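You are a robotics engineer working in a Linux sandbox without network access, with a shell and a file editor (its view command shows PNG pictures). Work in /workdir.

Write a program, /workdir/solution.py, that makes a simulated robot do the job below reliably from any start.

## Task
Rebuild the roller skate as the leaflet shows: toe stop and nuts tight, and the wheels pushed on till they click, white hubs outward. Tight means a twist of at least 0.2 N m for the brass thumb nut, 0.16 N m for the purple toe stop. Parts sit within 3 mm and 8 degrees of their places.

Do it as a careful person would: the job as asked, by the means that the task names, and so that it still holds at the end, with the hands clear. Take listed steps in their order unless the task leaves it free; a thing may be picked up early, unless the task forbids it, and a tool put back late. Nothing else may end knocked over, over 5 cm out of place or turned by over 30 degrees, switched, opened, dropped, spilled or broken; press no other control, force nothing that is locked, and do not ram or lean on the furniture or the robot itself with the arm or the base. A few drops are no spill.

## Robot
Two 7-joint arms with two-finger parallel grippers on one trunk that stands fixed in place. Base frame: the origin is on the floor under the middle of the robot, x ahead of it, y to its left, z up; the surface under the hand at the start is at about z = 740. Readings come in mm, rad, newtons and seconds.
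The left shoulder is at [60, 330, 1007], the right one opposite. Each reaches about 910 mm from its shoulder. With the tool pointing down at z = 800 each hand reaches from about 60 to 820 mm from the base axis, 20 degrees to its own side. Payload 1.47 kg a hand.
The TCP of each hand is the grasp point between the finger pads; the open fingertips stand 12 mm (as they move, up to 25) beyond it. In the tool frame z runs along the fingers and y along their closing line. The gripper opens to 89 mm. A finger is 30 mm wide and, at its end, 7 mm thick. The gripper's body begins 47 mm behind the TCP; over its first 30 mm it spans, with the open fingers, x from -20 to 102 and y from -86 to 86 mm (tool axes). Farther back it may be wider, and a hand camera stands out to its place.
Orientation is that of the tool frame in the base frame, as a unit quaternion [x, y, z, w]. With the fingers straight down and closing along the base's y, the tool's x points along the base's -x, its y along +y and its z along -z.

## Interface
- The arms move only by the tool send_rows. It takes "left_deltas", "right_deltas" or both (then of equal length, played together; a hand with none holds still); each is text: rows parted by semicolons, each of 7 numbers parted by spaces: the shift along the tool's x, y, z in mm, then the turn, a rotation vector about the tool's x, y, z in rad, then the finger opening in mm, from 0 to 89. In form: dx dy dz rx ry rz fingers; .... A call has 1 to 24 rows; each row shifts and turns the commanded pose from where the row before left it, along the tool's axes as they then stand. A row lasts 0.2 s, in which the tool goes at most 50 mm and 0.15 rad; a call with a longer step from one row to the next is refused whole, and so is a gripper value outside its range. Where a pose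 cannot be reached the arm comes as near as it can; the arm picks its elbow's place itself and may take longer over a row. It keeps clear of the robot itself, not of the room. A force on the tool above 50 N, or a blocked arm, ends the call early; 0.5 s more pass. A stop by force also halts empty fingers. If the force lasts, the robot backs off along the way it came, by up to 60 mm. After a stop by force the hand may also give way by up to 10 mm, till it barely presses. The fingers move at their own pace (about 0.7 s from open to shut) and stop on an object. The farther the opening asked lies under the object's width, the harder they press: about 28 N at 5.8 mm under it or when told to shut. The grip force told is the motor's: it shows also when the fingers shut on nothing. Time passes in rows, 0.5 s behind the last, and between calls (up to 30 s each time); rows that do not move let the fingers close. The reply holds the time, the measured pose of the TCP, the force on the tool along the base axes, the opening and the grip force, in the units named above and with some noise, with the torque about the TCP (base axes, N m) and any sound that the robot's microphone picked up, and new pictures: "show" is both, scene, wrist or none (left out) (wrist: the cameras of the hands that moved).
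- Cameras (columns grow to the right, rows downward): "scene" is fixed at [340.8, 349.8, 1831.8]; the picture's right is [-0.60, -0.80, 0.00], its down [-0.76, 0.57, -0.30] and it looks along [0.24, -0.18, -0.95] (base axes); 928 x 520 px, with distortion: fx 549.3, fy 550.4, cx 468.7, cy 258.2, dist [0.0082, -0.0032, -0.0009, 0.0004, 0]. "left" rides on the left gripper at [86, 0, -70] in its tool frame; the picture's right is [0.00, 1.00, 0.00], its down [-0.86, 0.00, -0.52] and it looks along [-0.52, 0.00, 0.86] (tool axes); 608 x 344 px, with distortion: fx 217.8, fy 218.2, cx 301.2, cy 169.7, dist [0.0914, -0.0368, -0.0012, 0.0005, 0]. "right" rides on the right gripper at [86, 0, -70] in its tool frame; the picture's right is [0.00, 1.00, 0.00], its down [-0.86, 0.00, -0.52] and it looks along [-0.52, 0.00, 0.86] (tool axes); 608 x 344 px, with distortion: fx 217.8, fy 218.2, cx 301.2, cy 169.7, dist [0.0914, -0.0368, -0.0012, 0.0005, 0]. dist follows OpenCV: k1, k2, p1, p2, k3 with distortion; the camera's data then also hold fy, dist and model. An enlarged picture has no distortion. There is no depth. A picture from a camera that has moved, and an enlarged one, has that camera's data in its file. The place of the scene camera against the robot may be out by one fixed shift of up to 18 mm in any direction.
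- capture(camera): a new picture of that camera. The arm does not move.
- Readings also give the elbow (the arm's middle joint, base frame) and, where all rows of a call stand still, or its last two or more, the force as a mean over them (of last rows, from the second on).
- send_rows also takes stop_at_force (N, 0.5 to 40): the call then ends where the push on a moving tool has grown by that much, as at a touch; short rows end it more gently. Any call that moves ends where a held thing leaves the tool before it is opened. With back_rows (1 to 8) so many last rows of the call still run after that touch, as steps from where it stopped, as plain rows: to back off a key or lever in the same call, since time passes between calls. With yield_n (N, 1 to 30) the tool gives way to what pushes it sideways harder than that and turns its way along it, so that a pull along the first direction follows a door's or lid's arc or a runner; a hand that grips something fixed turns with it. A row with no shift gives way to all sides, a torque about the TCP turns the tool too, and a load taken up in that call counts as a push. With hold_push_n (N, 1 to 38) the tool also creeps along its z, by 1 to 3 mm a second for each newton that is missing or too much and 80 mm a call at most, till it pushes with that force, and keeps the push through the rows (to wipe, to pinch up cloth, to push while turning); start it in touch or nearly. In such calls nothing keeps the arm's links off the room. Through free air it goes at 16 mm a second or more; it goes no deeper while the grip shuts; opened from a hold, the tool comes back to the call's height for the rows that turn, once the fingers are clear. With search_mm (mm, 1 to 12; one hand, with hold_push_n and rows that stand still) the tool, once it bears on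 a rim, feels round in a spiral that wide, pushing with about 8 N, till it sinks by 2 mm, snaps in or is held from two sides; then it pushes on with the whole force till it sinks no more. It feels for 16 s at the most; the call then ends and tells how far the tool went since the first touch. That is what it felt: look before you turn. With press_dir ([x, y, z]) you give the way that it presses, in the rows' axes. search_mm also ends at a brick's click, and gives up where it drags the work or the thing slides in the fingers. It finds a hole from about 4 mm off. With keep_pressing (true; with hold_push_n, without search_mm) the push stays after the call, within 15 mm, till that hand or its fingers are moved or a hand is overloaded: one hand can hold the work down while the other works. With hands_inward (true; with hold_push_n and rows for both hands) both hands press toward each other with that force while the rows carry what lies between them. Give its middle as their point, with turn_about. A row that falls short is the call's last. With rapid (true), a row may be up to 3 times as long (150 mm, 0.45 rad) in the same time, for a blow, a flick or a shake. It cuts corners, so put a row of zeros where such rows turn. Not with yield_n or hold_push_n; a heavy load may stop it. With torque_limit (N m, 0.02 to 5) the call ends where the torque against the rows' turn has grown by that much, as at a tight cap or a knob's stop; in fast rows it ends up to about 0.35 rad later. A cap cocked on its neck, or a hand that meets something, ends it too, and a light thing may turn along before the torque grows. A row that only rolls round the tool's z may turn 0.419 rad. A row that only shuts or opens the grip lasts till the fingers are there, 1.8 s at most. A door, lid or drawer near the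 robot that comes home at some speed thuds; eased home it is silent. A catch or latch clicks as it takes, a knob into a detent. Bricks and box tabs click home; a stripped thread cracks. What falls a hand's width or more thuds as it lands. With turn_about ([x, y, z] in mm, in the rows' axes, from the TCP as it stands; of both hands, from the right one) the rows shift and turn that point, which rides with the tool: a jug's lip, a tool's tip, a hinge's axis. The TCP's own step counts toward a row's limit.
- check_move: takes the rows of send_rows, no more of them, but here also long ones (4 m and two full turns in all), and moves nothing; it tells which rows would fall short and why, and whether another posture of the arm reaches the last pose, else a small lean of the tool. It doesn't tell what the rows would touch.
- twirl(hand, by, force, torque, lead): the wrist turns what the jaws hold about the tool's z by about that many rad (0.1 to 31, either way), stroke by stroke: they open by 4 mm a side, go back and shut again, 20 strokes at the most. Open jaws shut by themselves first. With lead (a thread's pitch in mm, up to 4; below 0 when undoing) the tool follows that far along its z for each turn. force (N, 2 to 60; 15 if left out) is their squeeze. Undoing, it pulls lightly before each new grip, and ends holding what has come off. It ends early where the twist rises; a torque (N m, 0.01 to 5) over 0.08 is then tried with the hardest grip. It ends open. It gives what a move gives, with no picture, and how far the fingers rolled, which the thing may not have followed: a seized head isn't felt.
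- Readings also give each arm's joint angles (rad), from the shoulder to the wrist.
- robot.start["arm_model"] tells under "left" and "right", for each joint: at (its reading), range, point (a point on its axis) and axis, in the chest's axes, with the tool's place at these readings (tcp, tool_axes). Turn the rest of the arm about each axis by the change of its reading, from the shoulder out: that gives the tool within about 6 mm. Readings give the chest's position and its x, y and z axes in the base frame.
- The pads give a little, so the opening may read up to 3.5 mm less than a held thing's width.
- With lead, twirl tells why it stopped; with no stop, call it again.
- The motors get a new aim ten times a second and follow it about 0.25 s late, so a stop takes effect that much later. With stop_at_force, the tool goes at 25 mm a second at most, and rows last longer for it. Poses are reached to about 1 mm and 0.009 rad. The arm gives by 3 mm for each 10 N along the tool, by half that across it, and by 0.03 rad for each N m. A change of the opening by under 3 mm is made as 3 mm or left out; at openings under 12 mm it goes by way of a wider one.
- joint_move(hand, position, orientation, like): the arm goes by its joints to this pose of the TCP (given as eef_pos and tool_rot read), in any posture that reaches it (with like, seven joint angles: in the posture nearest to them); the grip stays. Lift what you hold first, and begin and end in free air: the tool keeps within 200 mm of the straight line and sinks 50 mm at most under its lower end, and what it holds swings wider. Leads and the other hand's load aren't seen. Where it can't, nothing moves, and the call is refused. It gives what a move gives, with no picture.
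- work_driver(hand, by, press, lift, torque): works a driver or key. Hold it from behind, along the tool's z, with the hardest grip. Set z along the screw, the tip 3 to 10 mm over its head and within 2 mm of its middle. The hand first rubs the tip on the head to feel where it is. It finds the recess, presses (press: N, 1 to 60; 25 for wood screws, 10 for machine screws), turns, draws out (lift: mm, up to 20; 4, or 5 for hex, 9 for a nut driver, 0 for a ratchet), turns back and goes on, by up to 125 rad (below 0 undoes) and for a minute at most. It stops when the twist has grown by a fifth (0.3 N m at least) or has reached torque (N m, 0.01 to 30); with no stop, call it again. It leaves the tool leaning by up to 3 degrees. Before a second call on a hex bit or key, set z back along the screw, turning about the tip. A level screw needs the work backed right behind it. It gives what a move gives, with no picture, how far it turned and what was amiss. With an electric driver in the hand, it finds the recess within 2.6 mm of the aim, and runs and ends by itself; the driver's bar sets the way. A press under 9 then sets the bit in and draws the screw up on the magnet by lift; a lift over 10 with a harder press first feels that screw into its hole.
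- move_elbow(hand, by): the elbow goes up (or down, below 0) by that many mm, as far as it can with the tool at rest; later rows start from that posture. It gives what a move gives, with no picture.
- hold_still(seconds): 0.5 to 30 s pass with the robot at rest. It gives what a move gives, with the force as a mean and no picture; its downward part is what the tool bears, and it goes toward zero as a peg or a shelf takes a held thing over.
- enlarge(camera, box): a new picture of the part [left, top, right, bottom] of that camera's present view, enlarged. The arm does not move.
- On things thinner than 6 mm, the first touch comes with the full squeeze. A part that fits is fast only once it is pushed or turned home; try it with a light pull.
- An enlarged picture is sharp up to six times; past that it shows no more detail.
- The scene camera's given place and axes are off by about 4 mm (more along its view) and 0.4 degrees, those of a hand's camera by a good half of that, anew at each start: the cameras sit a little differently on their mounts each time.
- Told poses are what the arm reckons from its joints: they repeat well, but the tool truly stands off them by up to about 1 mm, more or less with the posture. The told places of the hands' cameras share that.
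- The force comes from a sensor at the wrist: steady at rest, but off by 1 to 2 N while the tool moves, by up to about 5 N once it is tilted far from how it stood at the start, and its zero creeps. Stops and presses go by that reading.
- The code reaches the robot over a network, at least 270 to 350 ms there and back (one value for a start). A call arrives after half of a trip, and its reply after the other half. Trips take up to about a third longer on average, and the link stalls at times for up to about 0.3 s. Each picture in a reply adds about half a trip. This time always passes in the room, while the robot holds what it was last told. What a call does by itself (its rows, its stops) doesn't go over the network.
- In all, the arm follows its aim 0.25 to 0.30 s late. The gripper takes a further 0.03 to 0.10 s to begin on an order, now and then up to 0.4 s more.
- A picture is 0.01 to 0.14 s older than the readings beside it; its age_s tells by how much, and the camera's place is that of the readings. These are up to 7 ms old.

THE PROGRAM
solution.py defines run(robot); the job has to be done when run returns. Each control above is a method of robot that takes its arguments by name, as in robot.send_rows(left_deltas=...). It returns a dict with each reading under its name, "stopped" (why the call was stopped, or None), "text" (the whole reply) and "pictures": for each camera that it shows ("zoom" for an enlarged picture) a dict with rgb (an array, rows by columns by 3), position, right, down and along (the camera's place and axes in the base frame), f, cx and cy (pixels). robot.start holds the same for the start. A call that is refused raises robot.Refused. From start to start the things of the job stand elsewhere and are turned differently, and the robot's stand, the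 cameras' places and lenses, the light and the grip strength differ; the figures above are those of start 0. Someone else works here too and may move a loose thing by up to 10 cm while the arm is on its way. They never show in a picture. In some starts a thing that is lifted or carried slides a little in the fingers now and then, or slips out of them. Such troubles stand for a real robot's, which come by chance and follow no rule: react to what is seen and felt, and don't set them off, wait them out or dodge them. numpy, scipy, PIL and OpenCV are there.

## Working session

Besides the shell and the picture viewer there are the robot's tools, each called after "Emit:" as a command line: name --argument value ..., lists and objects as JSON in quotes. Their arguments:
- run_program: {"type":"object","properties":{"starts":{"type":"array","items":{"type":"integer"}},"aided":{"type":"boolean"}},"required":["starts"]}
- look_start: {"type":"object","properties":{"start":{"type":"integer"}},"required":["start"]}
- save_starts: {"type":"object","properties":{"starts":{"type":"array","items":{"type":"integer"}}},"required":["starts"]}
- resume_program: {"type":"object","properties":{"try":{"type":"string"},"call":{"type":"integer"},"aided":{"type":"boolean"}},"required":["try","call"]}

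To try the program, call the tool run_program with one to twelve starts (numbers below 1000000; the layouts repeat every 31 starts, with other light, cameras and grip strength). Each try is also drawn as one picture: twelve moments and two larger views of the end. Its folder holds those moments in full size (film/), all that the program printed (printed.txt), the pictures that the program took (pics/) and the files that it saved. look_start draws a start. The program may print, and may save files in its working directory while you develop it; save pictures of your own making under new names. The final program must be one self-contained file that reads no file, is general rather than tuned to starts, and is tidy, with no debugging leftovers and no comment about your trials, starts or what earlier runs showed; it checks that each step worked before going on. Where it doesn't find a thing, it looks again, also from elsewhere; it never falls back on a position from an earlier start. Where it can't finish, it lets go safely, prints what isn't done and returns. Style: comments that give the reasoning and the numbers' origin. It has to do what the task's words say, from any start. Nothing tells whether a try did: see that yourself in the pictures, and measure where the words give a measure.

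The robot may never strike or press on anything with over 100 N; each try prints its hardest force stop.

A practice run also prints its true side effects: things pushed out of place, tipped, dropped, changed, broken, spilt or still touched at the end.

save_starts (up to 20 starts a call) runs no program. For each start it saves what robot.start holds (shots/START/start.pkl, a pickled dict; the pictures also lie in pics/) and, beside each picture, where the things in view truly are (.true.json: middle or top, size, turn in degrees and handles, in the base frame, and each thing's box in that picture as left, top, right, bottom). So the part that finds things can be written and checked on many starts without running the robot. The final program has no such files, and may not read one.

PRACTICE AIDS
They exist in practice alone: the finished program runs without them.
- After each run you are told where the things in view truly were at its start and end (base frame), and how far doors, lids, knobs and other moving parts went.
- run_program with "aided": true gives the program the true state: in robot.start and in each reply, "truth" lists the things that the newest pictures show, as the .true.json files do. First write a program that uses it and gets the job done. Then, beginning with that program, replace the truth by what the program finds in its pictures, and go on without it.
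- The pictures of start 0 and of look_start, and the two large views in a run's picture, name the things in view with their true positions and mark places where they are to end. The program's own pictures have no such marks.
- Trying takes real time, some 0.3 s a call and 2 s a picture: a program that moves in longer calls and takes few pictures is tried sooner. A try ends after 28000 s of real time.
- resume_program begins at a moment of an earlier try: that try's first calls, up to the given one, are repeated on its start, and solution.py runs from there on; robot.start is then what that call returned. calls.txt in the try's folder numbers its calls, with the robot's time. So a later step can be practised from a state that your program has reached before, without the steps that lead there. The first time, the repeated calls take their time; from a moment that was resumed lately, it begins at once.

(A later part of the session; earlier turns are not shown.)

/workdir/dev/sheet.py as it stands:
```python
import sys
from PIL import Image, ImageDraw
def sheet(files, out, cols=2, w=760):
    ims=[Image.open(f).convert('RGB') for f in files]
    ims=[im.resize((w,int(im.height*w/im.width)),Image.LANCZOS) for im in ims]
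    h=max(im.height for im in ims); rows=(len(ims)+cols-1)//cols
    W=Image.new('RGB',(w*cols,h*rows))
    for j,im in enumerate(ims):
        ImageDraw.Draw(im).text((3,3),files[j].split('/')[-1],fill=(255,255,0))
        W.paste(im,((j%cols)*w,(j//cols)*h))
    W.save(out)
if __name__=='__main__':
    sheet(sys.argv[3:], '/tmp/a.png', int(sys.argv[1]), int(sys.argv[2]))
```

```bash
cd /workdir/dev; cat plan.py
```

```text
# ---------------------------------------------------------------- grips and places

def tilted(azimuth, tilt):
    """Fingers down, then leaning by `tilt` toward the camera's side, which lies along `azimuth`."""
    return spin(azimuth * Z) @ np.diag([1.0, -1, -1]) @ spin(tilt * Y)


def rim_grips(kind, low):
    """Grips across a part that lies flat, with the fingers' lowest corner `low` mm over its underside.

    A grip is (cost, the tool's pose in the part's frame). Leaning gives the reach that the far kingpin
    needs, and at about 40 degrees the camera looks straight down on the part.
    """
    grips = []
    for tilt in range(0, 51, 10):
        R = tilted(0, rad(tilt))
        corner = np.array([tilt / 7.5 - 6, 0, low - kind.height / 2])
        grips.append((((tilt - 38) / 25) ** 2, pose(corner - R @ (-15, 0, fingertip(kind.width)), R)))
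    return grips


def tread_grips():
    """Across the tread from the white side, so that the push runs through the middle of the pads."""
    return [(((tilt - 55) / 40) ** 2, pose(-4 * R[:, 2], R))
            for tilt in (45, 55, 65, 77, 90) for R in [tilted(0, -rad(tilt))]]


def tube_grips():
    """On either end of the truck's tube, beside its block, where the fingers pass the kingpin and its ring."""
    grips = []
    for end, lean, roll in itertools.product((-1, 1), range(-10, 31, 10), range(-40, 41, 10)):
        R = spin(rad(roll) * Y) @ tilted(-end * math.pi / 2, rad(lean))
        at = np.array([AXLE_X, end * (28.5 + abs(lean) / 10), AXLE_Z])
        grips.append((((lean - 10) / 30) ** 2 + (roll / 35) ** 2, pose(at - (fingertip(TRUCK.width) - 7) * R[:, 2], R)))
    return grips


# A washer stands free on its peg and overhangs its seat, so the fingers may reach below it. The others
# lie on the board and come to lie on something wider. The toe stop's rubber begins 10 mm up.
GRIPS = {WASHER: rim_grips(WASHER, -2.5), ORANGE: rim_grips(ORANGE, 2.7), BLUE: rim_grips(BLUE, 2.7),
         NUT: rim_grips(NUT, 2.7), TOE_STOP: rim_grips(TOE_STOP, 11), WHEEL: tread_grips(), TRUCK: tube_grips()}
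TURN_STEP = rad(10)
TURNS = [pose(R=spin(k * TURN_STEP * Z)) for k in range(36)]
TIGHT = {NUT: 0.2, TOE_STOP: 0.16}  # N m, from the task
SPREAD = 20.0   # how much wider than a part the fingers come at it
LET_GO = 11.0   # and how much wider they leave it, where there is less room


def turns_of(kind):
    """The turns about its own axis that leave a part as it was."""
    return TURNS[:1] if kind is TRUCK else TURNS


class Part:
    def __init__(self, kind, T):
        self.kind, self.T, self.slot = kind, T, None

    def solids(self):
        return self.kind.shape.placed(self.T)


class Slot:
    """A part's place on its `host` (the skate, or the truck in another slot), and the pin it slides onto.

    T is the seated part's pose on the host; it comes in along its own z and meets the pin `entry` mm before.
    """

    def __init__(self, name, kind, T, entry, host=None):
        self.name, self.kind, self.T, self.entry, self.host = f'{name} {kind.name}'.strip(), kind, T, entry, host
        self.part = None
        radius, flat = {TOE_STOP: (4.0, 3.0), WHEEL: (3.8, 3.0)}.get(kind, (4.87, 4.0))
        end = entry - kind.height / 2
        self.pin = Shape([post(radius, end - 11, end - 1.3), post(flat, end - 2, end, drawn=False)], [(0, 0, end, flat)])
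        self.pin_end = np.array([0, 0, end])


def leaflet():
    """The slots in the leaflet's order. Within a step the far one comes first, while the way to it is free."""
    slots = [Slot('', TOE_STOP, pose((STUD_X, 0, BOSS_TOP + TOE_STOP.height / 2)), STUD_TOP - BOSS_TOP)]
    z = SEAT_TOP
    for layer, kind in (('lower ', WASHER), ('', ORANGE), ('', TRUCK), ('', BLUE), ('upper ', WASHER), ('', NUT)):
        for end, yaw in (('rear', 0), ('front', math.pi)):  # both pivots point away from the skate's middle
            slots.append(Slot(layer + end, kind, pose((KINGPIN_X[end], 0, z + kind.height / 2), spin(yaw * Z)),
                              KINGPIN_TOP - z))
        z += kind.height
    for truck in [s for s in slots if s.kind is TRUCK]:
        for side in (1, -1):
            T = pose((AXLE_X, side * (WHEEL_SEAT + WHEEL.height / 2), AXLE_Z), frame(side * Y))
            hand = 'left' if side * truck.T[1, 1] > 0 else 'right'
            slots.append(Slot(f'{truck.name.split()[0]} {hand}', WHEEL, T, AXLE_END - WHEEL_SEAT, truck))
    return slots


def hand_points(narrow, wide):
    """Points on the hand with its fingers at two openings, and the room that each of them needs.

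    Errors are about 1 mm at the fingertips and grow toward the wrist, whose outline is known less well.
    """
    points = np.concatenate([skin(finger_solids(narrow)[::4], 7), skin(finger_solids(wide)[::4], 7),
                             skin(finger_solids(wide), 16), skin(HAND_BODY, 24)])
    return points, 1 + 0.06 * np.maximum(fingertip(wide) - 15 - points[:, 2], 0)


class Planner:
    """Rates tool poses for one arm among the given solids: the lower the better, inf if impossible."""

    def __init__(self, arm, solids, outward):
        self.arm, self.solids, self.outward = arm, solids, outward
        reach = np.array([np.abs(s.T[:3, :3]) @ s.half for s in solids])
        middles = np.array([s.T[:3, 3] for s in solids])
        self.lows, self.highs = middles - reach, middles + reach

    def strain(self, poses):
        """The cost of reaching each pose, and the elbow's and the wrist's place there."""
        chain = self.arm.chain
        q, miss = chain.solve(poses)
        joints = chain.forward(q)[1]
        spare = chain.length - np.linalg.norm(joints[:, 4] - chain.shoulder, axis=1)
        room = np.minimum(q - chain.low, chain.high - q).min(1)
        cost = (20 / np.maximum(spare, 1)) ** 2 + (0.25 / np.maximum(room, 0.01)) ** 2 + 0.2 * (q[:, [2, 4]] ** 2).sum(1)
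        return np.where((miss < 1) & (spare > 8) & (room > 0.12), cost, np.inf), joints[:, 3:5]

    def crowding(self, T, limbs, hand, way):
        """The cost of how near the hand comes to things at T, and on the way there (a list of shifts)."""
        local, needs = hand
        points = apply(T, local)
        # What stands behind the kit (the leaflet, leaning back) is not measured: keep out of there if possible.
        beyond = ((points - T[:3, 3]) @ (self.outward - 0.4 * Z)).max()
        radii, needs = np.r_[np.zeros(len(local)), np.full(5, 65)], np.r_[needs, np.full(5, 12)]
        points, ample = np.r_[points, np.linspace(*limbs, 5)], (radii + 4 * needs)[:, None]
        room = 4.0  # in units of the need; more than this counts as ample
        for shift in way:
            # Only points that come near a solid's bounding box are worth measuring.
            lows, highs = points + shift - ample, points + shift + ample
            for k in np.flatnonzero(((self.lows < highs.max(0)) & (self.highs > lows.min(0))).all(1)):
                near = np.flatnonzero(lows[:, 2] < self.highs[k, 2])
                near = near[((lows[near] < self.highs[k]) & (highs[near] > self.lows[k])).all(1)]
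                if len(near):
                    room = min(room, ((self.solids[k].distance(points[near] + shift) - radii[near]) / needs[near]).min())
                if room <= 1:
                    return np.inf
        return 3 / room ** 2 + max(0, beyond - 35) / 25

    def best(self, poses, hand, way):
        """For each row of poses the cheapest one, as (cost, its index). `way` must be free; its end in reach."""
        flat = poses.reshape(-1, 4, 4)
        costs, limbs = self.strain(flat)
        costs += 0.3 * self.strain(flat + pose(way[-1]) - np.eye(4))[0]
        found = []
        for row, row_costs, row_limbs in zip(poses, costs.reshape(len(poses), -1), limbs.reshape(len(poses), -1, 2, 3)):
            best = (np.inf, 0)
            for k in row_costs.argsort():
                if row_costs[k] + 0.8 >= best[0]:
                    break
                best = min(best, (row_costs[k] + self.crowding(row[k], row_limbs[k], hand, way), k))
            found.append(best)
        return found

    def widest(self, poses, hand, way):
        """For each row of poses round a thread the longest free arc, as (cost, its first index, its angle)."""
        costs, limbs = self.strain(poses.reshape(-1, 4, 4))
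        found = []
        for row, row_costs, row_limbs in zip(poses, costs.reshape(len(poses), -1), limbs.reshape(len(poses), -1, 2, 3)):
            middle = row_costs.argmin()
            ends = []
            for direction in (1, -1):
                n = -1
                while n < 10:  # 100 degrees either way: the last joint then stays well inside its range
                    k = (middle + direction * (n + 1)) % len(row)
                    if row_costs[k] > 3 or self.crowding(row[k], row_limbs[k], hand, way) > 3:
                        break
                    n += 1
                ends.append(n)
            arc = sum(ends) * TURN_STEP
            found.append((8 / arc if arc > 0.8 else np.inf, (middle + ends[0]) % len(row), arc))
        return found
```

```bash
cd /workdir/dev; cat job.py; cat dbg.py stub.py harness.py e7.py
```

```text
# ---------------------------------------------------------------- the job

Plan = collections.namedtuple('Plan', 'cost arm grip pick place arc')


class Job:
    def __init__(self, robot):
        self.robot = robot
        self.arms = [Arm(robot, 'left'), Arm(robot, 'right')]
        self.busy = None        # the arm that is over the table
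        self.skate = None       # its pose
        self.fixtures = [box((-2000, 2000), (-2000, 2000), (0, TABLE_Z))]
        self.parts = []
        self.slots = leaflet()

    # ------------------------------------------------------------ planning

    def seat(self, slot):
        """The pose of a part that sits in the slot."""
        if slot.host is None:
            return self.skate @ slot.T
        return (slot.host.part.T if slot.host.part else self.seat(slot.host)) @ slot.T

    def over_pins(self):
        return self.skate[2, 3] + KINGPIN_TOP

    def planner(self, arm, up_to=None):
        """A planner among all that is known; the slots `up_to` this one count as filled."""
        solids = self.fixtures + SKATE.placed(self.skate)
        solids += [s for part in self.parts if part.T is not None for s in part.solids()]
        for slot in self.slots[:self.slots.index(up_to) + 1] if up_to else ():
            solids += [] if slot.part else slot.kind.shape.placed(self.seat(slot))
        return Planner(arm, solids, self.skate[:3, 0])

    def picks(self, arm, part):
        """For each of the part's grips, the cost of taking it so and the part's pose that goes with it."""
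        kind = part.kind
        stands = [part.T @ turn for turn in turns_of(kind)]
        poses = np.array([[T @ grip for T in stands] for _, grip in GRIPS[kind]])
        way = [h * Z for h in np.linspace(0, self.over_pins() + 50 - part.T[2, 3], 7)]
        hand = hand_points(kind.width + 6, kind.width + SPREAD)
        return [(cost, stands[k]) for cost, k in self.planner(arm).best(poses, hand, way)]

    def places(self, arm, slot):
        """For each grip, the cost of fitting the part so, its turn in the slot, and the arc of a screwing stroke."""
        kind, seat, planner = slot.kind, self.seat(slot), self.planner(arm, slot)
        turns = turns_of(kind)
        poses = np.array([[seat @ turn @ grip for turn in turns] for _, grip in GRIPS[kind]])
        hand = hand_points(kind.width + 6, kind.width + LET_GO)
        way = [h * seat[:3, 2] for h in np.linspace(0, slot.entry + 15, 3)]
        if kind in TIGHT:
            return [(cost, turns[k], arc) for cost, k, arc in planner.widest(poses + pose(8 * Z) - np.eye(4), hand, [-8 * Z])]
        if kind is WHEEL:
            way += [way[-1] + h * Z for h in (30, 65)]
        return [(cost, turns[k], 0.0) for cost, k in planner.best(poses, hand, way)]

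    def plans(self, parts, slots):
        """The cheapest plan for each part (rows) and each slot (columns)."""
        picks = {arm: [self.picks(arm, part) for part in parts] for arm in self.arms}
        places = {arm: [self.places(arm, slot) for slot in slots] for arm in self.arms}
        return [[min((Plan(own + pick[0] + place[0], arm, grip, pick[1], *place[1:]) for arm in self.arms
                      for (own, grip), pick, place in zip(GRIPS[part.kind], picks[arm][i], places[arm][j])),
                     key=lambda plan: plan.cost) for j in range(len(slots))] for i, part in enumerate(parts)]

    def choose(self, slot):
        """The part for this slot and its plan, such that the like parts still suit the like slots."""
        parts = [p for p in self.parts if p.kind is slot.kind and not p.slot and p.T is not None]
        slots = [s for s in self.slots if s.kind is slot.kind and not s.part]
        plans = self.plans(parts, slots)
        costs = np.minimum([[plan.cost for plan in row] for row in plans], 1e3).reshape(len(parts), len(slots))
        costs[:, 0] = 1.01 * costs[:, 0] - 2e3  # the present slot is served first, and with the easier part
        for i, j in zip(*linear_sum_assignment(costs)):
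            if j == 0 and plans[i][0].cost < np.inf:
                return parts[i], plans[i][0]
        raise Trouble(f'no {slot.kind.name} is in reach')

    # ------------------------------------------------------------ moving about

    def rise(self, arm):
        """Up to where a joint move, which may sink 50 mm, clears the kingpins; and a little inward, for reach."""
        up = self.over_pins() + 85 - arm.aim[2, 3]
        if up > 3:
            inward = unit((arm.chain.shoulder - arm.aim[:3, 3]) * (1, 1, 0))
            first = shifted(arm.aim, max(up - 45, 0) * Z)
            arm.move(first, shifted(first, min(up, 45) * (Z + 0.6 * inward)), rest=False)

    def park(self, arm, toward):
        """Out of the other arm's way: high, and 45 degrees to its own side of the work."""
        azimuth = bearing(toward - arm.chain.shoulder) + math.copysign(rad(45), arm.chain.shoulder[1])
        at = arm.chain.shoulder + 420 * spin(azimuth * Z)[:, 0]
        arm.swing(pose((at[0], at[1], TABLE_Z + 370), tilted(azimuth, 0.5)))

    def use(self, arm):
        if self.busy:
            self.rise(self.busy)
            if self.busy is not arm:
                self.park(self.busy, self.skate[:3, 3])
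        self.busy = arm

    # ------------------------------------------------------------ one part

    def take(self, part, plan):
        """Picks the part up and returns its pose in the tool's frame."""
        arm, kind = plan.arm, part.kind
        self.use(arm)
        grip = plan.pick @ plan.grip
        arm.swing(shifted(grip, (self.over_pins() + 85 - grip[2, 3]) * Z))
        arm.opening = kind.width + SPREAD
        outline = skin(part.solids(), 10)
        hover = outline[:, 2].max() + 12 - apply(grip, skin(finger_solids(arm.opening), 30))[:, 2].min()
        arm.move(shifted(grip, hover * Z))
        view = arm.look(np.concatenate([outline + 9 * d for d in (X, -X, Y, -Y)]))
        guesses = [T for _, T in search(kind.shape, plan.pick, view, 12, count=2)]
        score, T = best_fit(kind.shape, guesses, view, (3, 3, 1.5, FIXED, FIXED, 0.05 if kind in (TRUCK, WHEEL) else FIXED))
        print('  pick', kind.name, round(score, 2), T[:3, 3], 'off', T[:3, 3] - plan.pick[:3, 3], deg(T @ inverse(plan.pick))); save_fit('pick ' + kind.name, view, [(kind.shape, T)], f'{score:.2f}')  #D
        if score < 0.3:
            raise Trouble(f'the {kind.name} is not where it was')
        # One picture tells the distance less well than the known support does.
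        T = shifted(T, (T[:3, 3] - view.eye) * (plan.pick[2, 3] - T[2, 3]) / (T[2, 3] - view.eye[2]))
        grip = T @ plan.grip
        if arm.move(shifted(grip, (hover - 8) * Z), grip, stop_at_force=5):
            raise Trouble(f'the fingers met something over the {kind.name}')
        arm.fingers(0)
        if abs(arm.gap - kind.width + 1) > 3:
            raise Trouble(f'the fingers closed to {arm.gap} mm on the {kind.name}')
        part.T = None
        return inverse(arm.T) @ T

    def sight_pose(self, arm, slot, held, turn):
        """The tool's pose with the part just off the pin, and shifted aside till the camera sees the pin's end."""
        seat = self.seat(slot)
        near = shifted(seat @ turn, (slot.entry + 12) * seat[:3, 2])
        rim = apply(seat, slot.pin_end + circle(np.zeros(3), np.eye(3), 7, 3)[0])
        forward = unit(np.cross((near @ inverse(held))[:3, 1], seat[:3, 2]))
        for aside in range(0, 37, 3):
            for angle in (0, 0.5, -0.5, 1, -1, 1.57, -1.57, math.pi):
                T = shifted(near, aside * spin(angle * seat[:3, 2]) @ forward)
                view = arm.view_from(T @ inverse(held))
                if not any(s.hides(view.eye, rim).any() for s in slot.kind.shape.placed(T) + view.screens):
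                    return T @ inverse(held)
        return near @ inverse(held)

    def carry(self, arm, kind, held, goal):
        """Straight up off the peg, over the kingpins, and down to the goal."""
        def raised(T):
            lowest = apply(T, np.r_[skin(kind.shape.placed(held), 10), skin(finger_solids(kind.width), 30)])[:, 2].min()
            return shifted(T, max(self.over_pins() + 18 - lowest, 0) * Z)
        start, end = raised(arm.aim), raised(goal)
        # Half way it takes the turn of the joints' half way, so that the last joint never runs into its stop.
        half = arm.chain.forward((arm.joints + arm.chain.solve(end[None])[0]) / 2)[0][0]
        middle = raised(pose((start[:3, 3] + end[:3, 3]) / 2, half[:3, :3]))
        return arm.move(shifted(arm.aim, 5 * Z), shifted(arm.aim, 18 * Z), start, middle, end, goal)

    def sight(self, arm, slot, held):
        """Measures the held part and its pin in one picture, so that the errors of arm and camera cancel."""
        kind, seat = slot.kind, self.seat(slot)
        outline = skin(kind.shape.placed(arm.T @ held), 10)
        view = arm.look(np.concatenate([outline + 5 * d for d in (X, -X, Y, -Y)] + [around(apply(seat, slot.pin_end), 16)] + ([around(slot.host.part.T[:3, 3], 18)] if slot.host else [])))
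        guess = arm.T @ held
        guesses = [guess] + [T for _, T in search(kind.shape, guess, view, 8, across=view.axes[2])]
        score, T = best_fit(kind.shape, guesses, view, (1.5, 1.5, 0.15, 0.004, 0.004, 0.004), axes=view.axes.T)
        slid = best_fit(kind.shape, guesses, view, (4, 0.5, 4, 0.03, 0.15, 0.03), axes=arm.T[:3, :3], reach=14)
        print('  held', round(score, 2), (inverse(guess) @ T)[:3, 3], deg(inverse(guess) @ T), 'slid', round(slid[0], 2), (inverse(guess) @ slid[1])[:3, 3], deg(inverse(guess) @ slid[1]))  #D
        if slid[0] > score + 0.06:
            score, T = slid
        screens = kind.shape.placed(T) + [s for p in self.parts if p.slot not in (None, slot.host) for s in p.solids()]
        shape, host = (TRUCK.shape, slot.host.part.T) if slot.host else (SKATE, self.skate)
        guesses = [host] + [G for _, G in search(shape, host, view, 4, screens)]
        host_score, host = best_fit(shape, guesses, view, (2, 2, 1.5, 0.002, 0.002, 0.01), screens)
        seat = host @ slot.T
        pin_score, pin = best_fit(slot.pin, [seat], view, (0.7, 0.7, 0.1, FIXED, FIXED, FIXED), screens, reach=6, axes=seat[:3, :3])
        print('  host', round(host_score, 2), seat[:3, 3] - self.seat(slot)[:3, 3], 'pin', round(pin_score, 2), pin[:3, 3] - seat[:3, 3]); save_fit('sight ' + slot.name, view, [(kind.shape, T), (shape, host, screens), (slot.pin, pin, screens)], f'{score:.2f} {host_score:.2f} {pin_score:.2f}')  #D
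        if score < 0.25:
            raise Trouble(f'the {kind.name} is not to be seen in the hand')
        return inverse(arm.T) @ T, pin if pin_score > 0.3 else seat

    def slide_on(self, arm, slot, held, seat):
        """Moves the part onto its pin till it meets something; returns how far it then is from its seat."""
        def at(height):
            return shifted(seat, height * seat[:3, 2]) @ inverse(held)
        arm.move(at(slot.entry + 9), at(slot.entry + 3), step=8)
        print('  over', (inverse(seat) @ arm.T @ held)[:3, 3] - (slot.entry + 3) * Z)  #D
        arm.feel(-seat[:3, 2], 6)
        print('  felt', (inverse(seat) @ arm.T @ held)[:3, 3])  #D
        return (inverse(seat) @ arm.T @ held)[2, 3]

    def screw(self, arm, slot, grip, seat, arc):
        """Clockwise strokes about the pin: quick ones till the part is snug, then a slow one to the twist."""
        kind, axis = slot.kind, seat[:3, 3]
        pitch, height = THREAD[kind]
        aim, snug = TIGHT[kind] + 0.11, False

        def stroke(first, last, turn, press, **options):
            angles = np.linspace(first, last, math.ceil(abs(last - first) / turn) + 1)[1:]
            heights = np.maximum(height - pitch * (angles - first) / (2 * math.pi) * (last > first), 1.2) - press
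            return arm.move(*[shifted(turned(seat, -a * Z, axis), h * Z) @ grip for a, h in zip(angles, heights)],
                            turn=turn + 0.01, **options)
        free = 0.0
        for k in range(math.ceil((height / pitch + 3) * 2 * math.pi / arc) + 4):
            if snug:
                limit = max(aim - (twist(arm, axis) - free), 0.1)
                stopped = stroke(0, min(arc, 1.2), 0.05, 0.5, torque_limit=limit)
            else:
                stopped = stroke(0, arc, 0.13, 1.0, torque_limit=0.14)
            angle = -rotvec_of((inverse(seat) @ arm.T @ inverse(grip))[:3, :3] @ spin(arc / 2 * Z))[2] + arc / 2
            print('  stroke', k, 'snug' if snug else '', round(limit, 2) if snug else '', round(height, 2), bool(stopped), round(math.degrees(angle)), (inverse(seat) @ arm.T @ inverse(grip))[:3, 3], 'F', arm.force, 'twist', round(twist(arm, axis), 3), arm.gap)  #D
            if snug and stopped:
                return
            aim = max(aim - 0.03 * snug, TIGHT[kind] + 0.04)
            snug, height = bool(stopped), height - pitch * angle / (2 * math.pi)
            arm.fingers(kind.width + LET_GO)
            stroke(angle, 0, 0.28, 0, rapid=True)
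            free = twist(arm, axis)
            arm.fingers(0)
        raise Trouble(f'the {kind.name} does not get tight')

    def push_home(self, arm, slot, held, seat):
        out = seat[:3, 2]
        def say(w): print('  ', w, (inverse(seat) @ arm.T @ held)[:3, 3], arm.force @ seat[:3, :3], (arm.aim - arm.T)[:3, 3] @ out)
        if 'front left' not in slot.name:
            for k in range(3):
                arm.move(shifted(arm.aim, 1.5 * out)); say('pull before')
            arm.feel(-out, 6); say('feel 6')
            for F in ((36,) if 'rear' in slot.name else (14, 18, 22, 26, 30)):
                arm.feel(-out, F); say(f'feel {F}')
                if 'heard' in arm.text: break
        else:
            for k in range(22):
                arm.move(shifted(arm.aim, -2.5 * out)); say('push')
                if arm.force @ out > 43 or (inverse(seat) @ arm.T @ held)[2, 3] < -8: break
            arm.move(arm.T); say('relaxed')
            arm.move(arm.T); say('relaxed')
        for k in range(3):
            arm.move(shifted(arm.aim, 1.5 * out)); say('pull')

    def leave(self, arm, slot, part, seat):
        """Lets go, draws back and checks in a picture that the part sits in its place."""
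        kind = slot.kind
        arm.fingers(kind.width + LET_GO)
        arm.move(shifted(arm.aim, (35 if kind is WHEEL else 30) * seat[:3, 2]), step=11)
        view = arm.look(np.concatenate([skin(kind.shape.placed(seat), 10) + 5 * d for d in (X, -X, Y, -Y)]))
        screens = [s for p in self.parts if p.slot for s in p.solids()] + SKATE.placed(self.skate)
        guesses = [seat] + [T for _, T in search(kind.shape, seat, view, 5, screens)]
        score, T = best_fit(kind.shape, guesses, view, (2, 2, 2, 0.03, 0.03, 0.03), screens)
        print('  seated', round(score, 2), (inverse(seat) @ T)[:3, 3], deg(inverse(seat) @ T)); save_fit('seated ' + slot.name, view, [(kind.shape, T, screens)], f'{score:.2f}')  #D
        part.T, part.slot, slot.part = T if kind is TRUCK else seat, slot, part

    def fill(self, slot):
        part, plan = self.choose(slot)
        arm = plan.arm
        print(f'== {slot.name}: {arm.name} cost {plan.cost:.2f} from {part.T[:3, 3]} z {(plan.pick @ plan.grip)[:3, 2]} -> {(self.seat(slot) @ plan.place @ plan.grip)[:3, 2]} arc {math.degrees(plan.arc):.0f}')  #D
        held = self.take(part, plan)
        self.carry(arm, slot.kind, held, self.sight_pose(arm, slot, held, plan.place))
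        held, seat = self.sight(arm, slot, held)
        seat = seat @ plan.place
        height = self.slide_on(arm, slot, held, seat)
        print('  height', height)  #D
        if height > slot.entry + 1.5:
            raise Trouble(f'the {slot.kind.name} did not go on')
        if slot.kind in TIGHT:
            self.screw(arm, slot, plan.grip, seat, plan.arc)
        elif slot.kind is WHEEL:
            self.push_home(arm, slot, held, seat)
        self.leave(arm, slot, part, seat)


THREAD = {NUT: (1.5, 8.7), TOE_STOP: (1.8, 7.3)}


def twist(arm, axis):
    """The torque on the tool about the upright line through `axis` (N m)."""
    return arm.torque[2] + np.cross(arm.T[:3, 3] - axis, arm.force)[2] / 1000


import pickle, os, time as _time
np.set_printoptions(precision=2, suppress=True, linewidth=200)
TRACE = [True]
_n = [0]
_seen = set()
def trace(arm, reply):
    if not TRACE[0] or not hasattr(arm, 'aim'): return
    import inspect
    names = [f.function for f in inspect.stack(0)[2:6]]
    names = [n for n in names if n not in ('send', 'run', '<module>')][:3]
    extra = [l for l in reply['text'].split('\n') if not l.startswith(('left_', 'right_', 'time', 'chest', 'left joints allow', 'right joints allow'))]
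    print(f"{reply['time']:.1f} {arm.name[0]} {'<'.join(names)} p{arm.T[:3,3].round(1)} F{arm.force} M{arm.torque} g{arm.gap} q{' '.join('%.1f' % v for v in arm.joints)}", *extra)
def save_fit(name, view, items, note=''):
    im = view.rgb.copy()
    for it in items:
        _, uv, n = view.outline(it[0], it[1], it[2] if len(it) > 2 else (), spacing=6)
        for u in uv[view.inside(uv)]:
            cv2.circle(im, tuple(int(round(a * 16)) for a in u), 14, (0, 255, 0), -1, cv2.LINE_AA, 4)
    cv2.putText(im, note, (4, im.shape[0] - 6), 0, 0.45, (255, 255, 0), 1, cv2.LINE_AA)
    _n[0] += 1
    cv2.imwrite(f'f{_n[0]:03d}_{name}.jpg'.replace(' ', '_'), im[..., ::-1], [cv2.IMWRITE_JPEG_QUALITY, 88])
def deg(R): return np.degrees(rotvec_of(R[:3, :3]))

def stub_survey(job, start):
    import json, glob
    L = {}
    for f in glob.glob(f'/workdir/shots/{start}/pics/*.true.json'):
        for t in json.load(open(f))['things']: L[(t['name'], tuple(t['centre']))] = t
    job.skate = pose((718.8, 109.7, 902)) if start != 19 else pose((580, -425, 900.3), spin(rad(-43) * Z))
    nuts = [np.array(k[1]) for k in L if k[0] == 'brass thumb nut']; blues = [np.array(k[1]) for k in L if k[0] == 'blue cushion']
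    for b in blues:
        n = min(nuts, key=lambda n: np.linalg.norm(n - b)); side = 1 if (inverse(job.skate) @ np.r_[b, 1])[1] > 0 else -1
        T = pose((b[0], b[1], 750), spin((bearing(n - b) - side * math.pi / 2) * Z))
        parts, shape = board_layout(side)
        job.fixtures += shape.placed(T); job.parts += [Part(k, T @ P) for k, P in parts]
    job.parts.append(Part(TOE_STOP, pose((528, -20, 755)) if start != 19 else pose((380, -400, 755))))

HOLD = False
class Counting:
    def __init__(self, robot, start, n): self._r, self.start, self.n = robot, start, n
    def __getattr__(self, name):
        f = getattr(self._r, name)
        if name == 'Refused': return f
        def call(**kw):
            self.n += 1
            return f(**kw)
        return call
KINDS = {k.name: k for k in (WASHER, ORANGE, BLUE, NUT, TOE_STOP, WHEEL, TRUCK)}
def checkpoint(job):
    st = dict(n=job.robot.n, start=job.robot.start, skate=job.skate, fixtures=[(s.T, s.half, s.is_round) for s in job.fixtures],
              parts=[(p.kind.name, p.T, job.slots.index(p.slot) if p.slot else None) for p in job.parts],
              arms=[(a.aim, a.mount, a.opening) for a in job.arms], busy=job.arms.index(job.busy) if job.busy else None)
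    pickle.dump(st, open(f'ck{job.robot.n}.pkl', 'wb')); print('CHECKPOINT', job.robot.n)
def restore(robot, file):
    st = pickle.load(open(file, 'rb'))
    job = Job(Counting(robot, st['start'], st['n']))
    job.skate = st['skate']; job.fixtures = [Solid(*f) for f in st['fixtures']]
    for name, T, k in st['parts']:
        p = Part(KINDS[name], T); job.parts.append(p)
        if k is not None: p.slot = job.slots[k]; p.slot.part = p
    for a, s in zip(job.arms, st['arms']):
        a.aim, a.mount, a.opening = s
        if HOLD: a.opening = 0 if robot.start[a.name + "_finger_force"] > 10 else robot.start[a.name + "_finger_gap"]
        a.send([np.zeros(6)])
    job.busy = None if st['busy'] is None else job.arms[st['busy']]
    return job

def run(robot):
    if RESUME:
        job = restore(robot, RESUME)
    else:
        job = Job(Counting(robot, robot.start, 0))
        stub_survey(job, 0)
        for arm in job.arms:
            job.park(arm, job.skate[:3, 3]); arm.find_camera()
    for slot in job.slots[1:]:
        if not slot.part:
            checkpoint(job)
            job.fill(slot)
    checkpoint(job)
    job.use(None)
```

```bash
cd /workdir/runs/019_start0; ls; ls film; cat printed.txt | cut -c1-260 | tail -150
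```

```text
calls.txt
ck499.pkl
ck521.pkl
ck546.pkl
f001_pick_wheel.jpg
f002_sight_rear_right_wheel.jpg
f003_seated_rear_right_wheel.jpg
f004_pick_wheel.jpg
f005_sight_front_right_wheel.jpg
f006_seated_front_right_wheel.jpg
f007_pick_wheel.jpg
film
film.png
pics
printed.txt
solution.py
00_688s.png
01_724s.png
02_764s.png
03_804s.png
04_847s.png
05_892s.png
06_939s.png
07_992s.png
08_1045s.png
09_1101s.png
10_1161s.png
11_1167s.png
971.8 l restore p[780.2 179.3 946.1] F[0.  0.9 0.4] M[-0.08  0.03 -0.08] g64.8 q0.1 0.6 0.1 1.5 0.1 0.5 -1.6
973.7 r restore p[ 472.  -412.1 1110.2] F[ 0.2 -0.6  0. ] M[ 0.08  0.08 -0.01] g36.8 q-0.2 -0.6 -0.0 2.3 0.0 0.9 -0.0
CHECKPOINT 499
== rear right wheel: right cost 3.14 from [647.   -37.93 780.  ] z [ 0.15  0.42 -0.89] -> [ 0.69  0.42 -0.59] arc 0
977.0 l move<rise<use p[ 754.1  185.5 1044.4] F[-0.1  0.8  0.1] M[-0.09 -0.01 -0.07] g64.8 q0.1 0.4 0.1 1.5 0.1 0.7 -1.5
980.6 l swing<park<use p[ 436.2  517.6 1109.8] F[0.1 0.9 0. ] M[-0.11  0.01 -0.07] g64.8 q-0.5 -0.6 0.0 2.3 0.0 0.9 -0.0
984.1 r swing<take<fill p[ 646.1  -40.5 1044.9] F[ 0.  -0.9 -0.3] M[ 0.15  0.03 -0.02] g36.8 q0.2 0.4 0.2 1.5 0.3 1.0 -1.4
987.3 r move<take<fill p[646.9 -39.6 848. ] F[-0.1 -0.6 -0.6] M[ 0.13  0.02 -0.03] g74.0 q0.2 0.6 0.2 1.7 0.4 0.6 -1.6
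  pick wheel 0.5 [646.41 -37.26 780.05] off [-0.6   0.68  0.05] [0.  0.  0.1]
991.9 r move<take<fill p[645.5 -38.9 784. ] F[ 0.2 -0.7 -0.3] M[ 0.12  0.06 -0.01] g74.0 q0.2 0.7 0.2 1.7 0.5 0.5 -1.7
994.0 r fingers<take<fill p[646. -39. 784.] F[ 0.6 -0.5 -0.4] M[ 0.1   0.03 -0.03] g52.8 q0.2 0.7 0.2 1.7 0.5 0.5 -1.7
998.6 r move<carry<fill p[780.5  17.6 944.1] F[-0.2 -1.2 -0.8] M[0.1  0.03 0.02] g52.8 q0.3 0.8 0.2 1.5 0.1 -0.0 -1.5
  held 0.66 [ 0.03 -0.2   0.46] [ 0.03 -0.03  0.  ] slid 0.67 [-0.38 -0.21  0.6 ] [ 0.23 -0.25  0.  ]
  host 0.66 [-0.57  0.56 -0.5 ] pin 0.34 [-0.09 -0.01 -0.  ]
1000.8 r move<slide_on<fill p[779.8  27.  944. ] F[ 0.1 -1.3 -0.8] M[0.12 0.06 0.05] g52.8 q0.4 0.8 0.2 1.5 0.1 -0.0 -1.5
  over [ 0.07 -0.73  0.14]
1013.4 r feel<slide_on<fill p[781.   56.  944.5] F[ 0.  -2.4 -0.6] M[0.14 0.04 0.06] g52.8 q0.4 0.8 0.1 1.4 0.1 0.0 -1.4 the right tool went since the first touch: [0.8, 0.3, 0.8] stopped in row 2 (right hand): it sank and bears again, or is held from two side
  felt [-0.39 -1.83  1.42]
  height 1.420627875515564
1014.5 r move<push_home<fill p[781.2  55.  943.9] F[-0.1 -1.2 -0.6] M[0.1  0.06 0.04] g52.8 q0.4 0.8 0.1 1.4 0.1 0.0 -1.4
   pull before [-0.94 -1.5   2.41] [-0.32  0.52  1.2 ] 0.5245242676542359
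1015.7 r move<push_home<fill p[781.6  53.4 944.2] F[-0.2 -1.3 -0.6] M[0.11 0.06 0.06] g52.8 q0.4 0.8 0.1 1.4 0.1 0.0 -1.4
   pull before [-1.06 -1.99  4.02] [-0.24  0.59  1.3 ] 0.4469689821318866
1016.9 r move<push_home<fill p[781.5  52.1 944.4] F[-1.  -1.5 -0.9] M[0.1  0.06 0.06] g52.8 q0.4 0.8 0.1 1.4 0.1 0.0 -1.5
   pull before [-0.86 -2.07  5.31] [0.18 1.33 1.5 ] 0.6682129119590298
1034.8 r feel<push_home<fill p[780.6  57.4 944.5] F[ -2.6 -10.2  -2.5] M[ 0.13  0.06 -0.05] g52.8 q0.4 0.8 0.1 1.4 0.1 0.0 -1.4 the right tool went since the first touch: [-0.8, 1.1, 0.4]
   feel 6 [-0.07 -1.54  0.  ] [ 0.33  3.59 10.2 ] 0.0
1042.2 r feel<push_home<fill p[780.7  58.9 944.1] F[-0.5 -2.  -1.7] M[ 0.12  0.02 -0.01] g52.8 q0.4 0.8 0.1 1.4 0.1 0.0 -1.4 the right tool went since the first touch: [0.0, 1.2, -0.4] heard: snap stopped in row 2 (right hand): it sank and bears again, or is h
   feel 36 [-0.41 -1.31 -1.47] [-0.72  1.62  2.  ] 0.0
1043.3 r move<push_home<fill p[780.7  58.8 944.1] F[-2.6 -1.7 -1.1] M[ 0.15  0.02 -0.03] g52.8 q0.4 0.8 0.1 1.4 0.1 0.0 -1.4
   pull [-0.41 -1.31 -1.37] [1.27 2.52 1.7 ] 1.4222340443019488
1044.6 r move<push_home<fill p[780.6  58.8 944.1] F[ 0.5  2.9 -1.6] M[ 0.1   0.01 -0.09] g52.8 q0.4 0.8 0.1 1.4 0.1 0.0 -1.4
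   pull [-0.34 -1.25 -1.37] [-1.4   0.9  -2.91] 2.94416794338043
1045.8 r move<push_home<fill p[780.6  58.8 944.1] F[ 2.9  4.6 -1.7] M[ 0.09  0.03 -0.12] g52.8 q0.4 0.8 0.1 1.4 0.1 0.0 -1.4
   pull [-0.34 -1.25 -1.37] [-3.29 -0.57 -4.61] 4.466401095428837
1047.5 r fingers<leave<fill p[780.7  58.7 944.4] F[-0.1 -1.2 -0.2] M[0.12 0.03 0.03] g64.8 q0.4 0.8 0.1 1.4 0.1 0.0 -1.4
1049.4 r move<leave<fill p[780.4  19.3 943.5] F[ 0.1 -1.5 -0.2] M[0.14 0.05 0.07] g64.8 q0.3 0.8 0.2 1.5 0.1 -0.0 -1.5
  seated 0.35 [ 0.34 -0.45 -1.12] [0.32 0.46 0.  ]
CHECKPOINT 521
== front right wheel: right cost 2.70 from [ 647.61 -105.93  780.  ] z [ 0.17  0.23 -0.96] -> [ 0.63  0.22 -0.75] arc 0
1052.7 r move<rise<use p[ 757.1    8.  1045.2] F[-0.1 -1.2  0.2] M[0.09 0.05 0.03] g64.8 q0.3 0.5 0.2 1.5 0.1 0.1 -1.4
1055.0 r swing<take<fill p[ 646.8 -107.1 1045.2] F[ 0.  -0.4 -0.4] M[ 0.08  0.03 -0.02] g64.8 q0.2 0.3 0.1 1.5 0.1 1.1 -1.3
1057.4 r move<take<fill p[ 647.1 -106.5  846.4] F[ 0.1 -0.3 -0.3] M[ 0.06  0.06 -0.02] g74.0 q0.2 0.5 0.1 1.8 0.2 0.6 -1.4
  pick wheel 0.54 [ 646.66 -105.19  780.22] off [-0.94  0.74  0.22] [0.   0.   0.11]
1062.1 r move<take<fill p[ 646.2 -106.6  784. ] F[ 0.  -0.4 -0.3] M[ 0.08  0.05 -0.02] g74.0 q0.2 0.6 0.1 1.8 0.2 0.5 -1.5
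1063.9 r fingers<take<fill p[ 646.3 -106.7  784.1] F[ 0.3 -0.6 -0.3] M[ 0.1   0.05 -0.02] g52.8 q0.2 0.6 0.1 1.8 0.2 0.5 -1.5
1068.5 r move<carry<fill p[647.3  16.1 945.2] F[ 0.  -0.8 -0.5] M[0.09 0.08 0.  ] g52.8 q0.6 0.4 -0.1 1.9 -0.5 0.2 -0.6
  held 0.72 [ 0.04 -0.26  0.2 ] [ 0.06 -0.01  0.  ] slid 0.73 [-0.1  -0.27  0.3 ] [ 0.33 -0.11  0.  ]
  host 0.55 [ 1.23  1.39 -0.63] pin 0.44 [ 0.15 -0.01  0.39]
1070.7 r move<slide_on<fill p[650.2  27.1 944.9] F[ 0.  -0.9 -0.5] M[0.1  0.06 0.  ] g52.8 q0.6 0.4 -0.1 1.9 -0.5 0.2 -0.6
  over [-0.27 -0.52 -0.1 ]
1091.0 r feel<slide_on<fill p[649.6  57.3 945.1] F[-4.4 -8.4 -1.3] M[0.   0.07 0.04] g52.8 q0.7 0.5 -0.1 1.8 -0.5 0.2 -0.6 the right tool went since the first touch: [-0.6, 1.2, 0.6]
  felt [ 0.27 -0.42 -0.02]
  height -0.02108803382657931
1092.2 r move<push_home<fill p[649.6  57.3 945.1] F[-4.1 -6.7 -1.6] M[ 0.    0.08 -0.04] g52.8 q0.7 0.5 -0.1 1.8 -0.5 0.2 -0.6
   pull before [ 0.27 -0.42 -0.04] [1.41 4.22 6.67] 1.5288471492158529
1093.3 r move<push_home<fill p[649.7  57.2 945.2] F[-3.1 -4.6 -2.8] M[ 0.01  0.08 -0.02] g52.8 q0.7 0.5 -0.1 1.8 -0.5 0.2 -0.6
   pull before [ 0.29 -0.56  0.05] [-0.15  4.21  4.57] 2.9567138979298604
1094.5 r move<push_home<fill p[649.6  57.  945.3] F[-1.6 -1.4 -3.7] M[0.03 0.08 0.01] g52.8 q0.7 0.5 -0.1 1.8 -0.5 0.2 -0.6
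   pull before [ 0.43 -0.55  0.24] [-1.81  3.61  1.38] 4.285703139775664
1100.8 r feel<push_home<fill p[648.7  57.3 945.1] F[ 0.1 -1.4 -2.5] M[0.07 0.09 0.03] g52.8 q0.7 0.5 -0.2 1.8 -0.5 0.2 -0.6 the right tool went since the first touch: [-0.9, -0.1, 0.0] stopped in row 2 (right hand): it sank and bears again, or is held from two
   feel 6 [ 0.85  0.21 -0.06] [-1.98  1.54  1.39] 0.0
1117.5 r feel<push_home<fill p[649.1  57.5 944.5] F[-0.3 -2.6 -0.5] M[0.12 0.07 0.04] g52.8 q0.7 0.5 -0.1 1.8 -0.5 0.2 -0.6 the right tool went since the first touch: [-0.3, 0.0, -0.3] stopped in row 2 (right hand): it sank and bears again, or is held from two
   feel 14 [ 0.12  0.34 -0.2 ] [-0.19  0.57  2.6 ] 0.0
1125.6 r feel<push_home<fill p[649.2  57.6 944.5] F[-0.5 -2.7 -0.1] M[0.13 0.06 0.03] g52.8 q0.7 0.5 -0.1 1.8 -0.5 0.2 -0.6 the right tool went since the first touch: [-0.3, 0.0, 0.0] stopped in row 2 (right hand): it sank and bears again, or is held from two 
   feel 18 [ 0.06  0.32 -0.31] [0.25 0.47 2.7 ] 0.0
1133.7 r feel<push_home<fill p[649.4  57.5 944.6] F[-0.6 -2.7 -0.2] M[0.13 0.07 0.03] g52.8 q0.7 0.5 -0.1 1.8 -0.5 0.2 -0.6 the right tool went since the first touch: [-0.1, -0.1, 0.1] stopped in row 2 (right hand): it sank and bears again, or is held from two
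   feel 22 [-0.    0.14 -0.17] [0.23 0.61 2.7 ] 0.0
1140.9 r feel<push_home<fill p[649.4  57.5 944.7] F[-0.5 -2.7 -0.2] M[0.14 0.07 0.03] g52.8 q0.6 0.5 -0.1 1.8 -0.5 0.3 -0.6 the right tool went since the first touch: [-0.2, -0.1, 0.0] stopped in row 2 (right hand): it sank and bears again, or is held from two
   feel 26 [ 0.07  0.11 -0.15] [0.17 0.53 2.7 ] 0.0
1148.2 r feel<push_home<fill p[649.3  57.4 944.8] F[-0.4 -3.1 -0.2] M[0.15 0.07 0.03] g52.8 q0.6 0.5 -0.1 1.8 -0.5 0.3 -0.6 the right tool went since the first touch: [-0.3, -0.2, 0.0] stopped in row 2 (right hand): it sank and bears again, or is held from two
   feel 30 [ 0.21  0.15 -0.02] [0.1  0.46 3.1 ] 0.0
1149.2 r move<push_home<fill p[649.2  57.3 944.8] F[-0.1 -2.2  0. ] M[0.12 0.08 0.01] g52.8 q0.6 0.5 -0.1 1.8 -0.5 0.3 -0.6
   pull [0.27 0.23 0.09] [0.07 0.09 2.2 ] 1.43017302414302
1150.5 r move<push_home<fill p[649.   55.6 944.9] F[ 0.2 -0.7 -0.6] M[0.09 0.08 0.01] g52.8 q0.6 0.5 -0.1 1.8 -0.5 0.3 -0.6
   pull [0.47 0.33 1.79] [-0.59  0.24  0.7 ] 1.26052261053364
1151.6 r move<push_home<fill p[649.6  54.  944.7] F[ 0.  -0.6 -0.5] M[0.08 0.07 0.  ] g52.8 q0.6 0.5 -0.1 1.8 -0.5 0.3 -0.6
   pull [-0.06  0.01  3.39] [-0.38  0.33  0.6 ] 1.1876581520714873
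1153.0 r fingers<leave<fill p[649.6  54.  944.8] F[ 0.1 -0.7  0. ] M[0.09 0.07 0.  ] g64.8 q0.6 0.5 -0.1 1.8 -0.5 0.3 -0.6
1154.8 r move<leave<fill p[649.1  19.2 945.1] F[ 0.  -0.6  0.1] M[ 0.08  0.06 -0.01] g64.8 q0.6 0.4 -0.1 1.9 -0.5 0.2 -0.7
  seated 0.6 [0.26 1.02 3.89] [-0.   -0.31 -0.  ]
CHECKPOINT 546
== front left wheel: left cost 2.75 from [582.66 402.31 780.  ] z [ 0.18 -0.22 -0.96] -> [ 0.62 -0.23 -0.75] arc 0
1157.7 r move<rise<use p[ 626.1    5.4 1045.2] F[ 0.3 -0.7  0. ] M[0.09 0.09 0.  ] g64.8 q0.5 0.2 0.1 1.9 -0.4 0.4 -0.8
1160.5 r swing<park<use p[ 472.4 -411.2 1110.6] F[ 0.  -0.3  0.1] M[ 0.05  0.07 -0.02] g64.8 q-0.2 -0.6 -0.0 2.3 -0.0 0.9 0.0
1163.8 l swing<take<fill p[ 582.3  402.5 1045.5] F[0.3 1.  0.8] M[-0.09  0.05 -0.04] g64.8 q-0.3 0.1 0.0 1.8 0.3 1.2 -1.9
1166.2 l move<take<fill p[581.4 403.5 846.4] F[0.  0.5 0.4] M[-0.06  0.01 -0.02] g74.0 q-0.3 0.3 0.1 2.1 0.4 0.7 -2.1
  pick wheel 0.1 [591.57 389.99 780.42] off [  8.91 -12.33   0.42] [-0.   -0.   -0.36]
Traceback (most recent call last):
  File "solution.py", line 1228, in run
    job.fill(slot)
    ~~~~~~~~^^^^^^
  File "solution.py", line 1127, in fill
    held = self.take(part, plan)
  File "solution.py", line 992, in take
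    raise Trouble(f'the {kind.name} is not where it was')
<run_path>.Trouble: the wheel is not where it was
```

```bash
cd /workdir/runs/019_start0; python3 /workdir/dev/sheet.py 2 900 film/09_1101s.png film/10_1161s.png film/11_1167s.png f007_pick_wheel.jpg; python3 -c "
from PIL import Image
print(Image.open('film/11_1167s.png').size)"; tail -12 calls.txt | cut -c1-200
```

```text
(640, 400)
540 1148.2 s send_rows
541 1149.2 s send_rows
542 1150.5 s send_rows
543 1151.6 s send_rows
544 1153.0 s send_rows
545 1154.8 s send_rows
546 1155.1 s enlarge
547 1157.7 s send_rows
548 1160.5 s joint_move
549 1163.8 s joint_move
550 1166.2 s send_rows
551 1166.5 s enlarge
```

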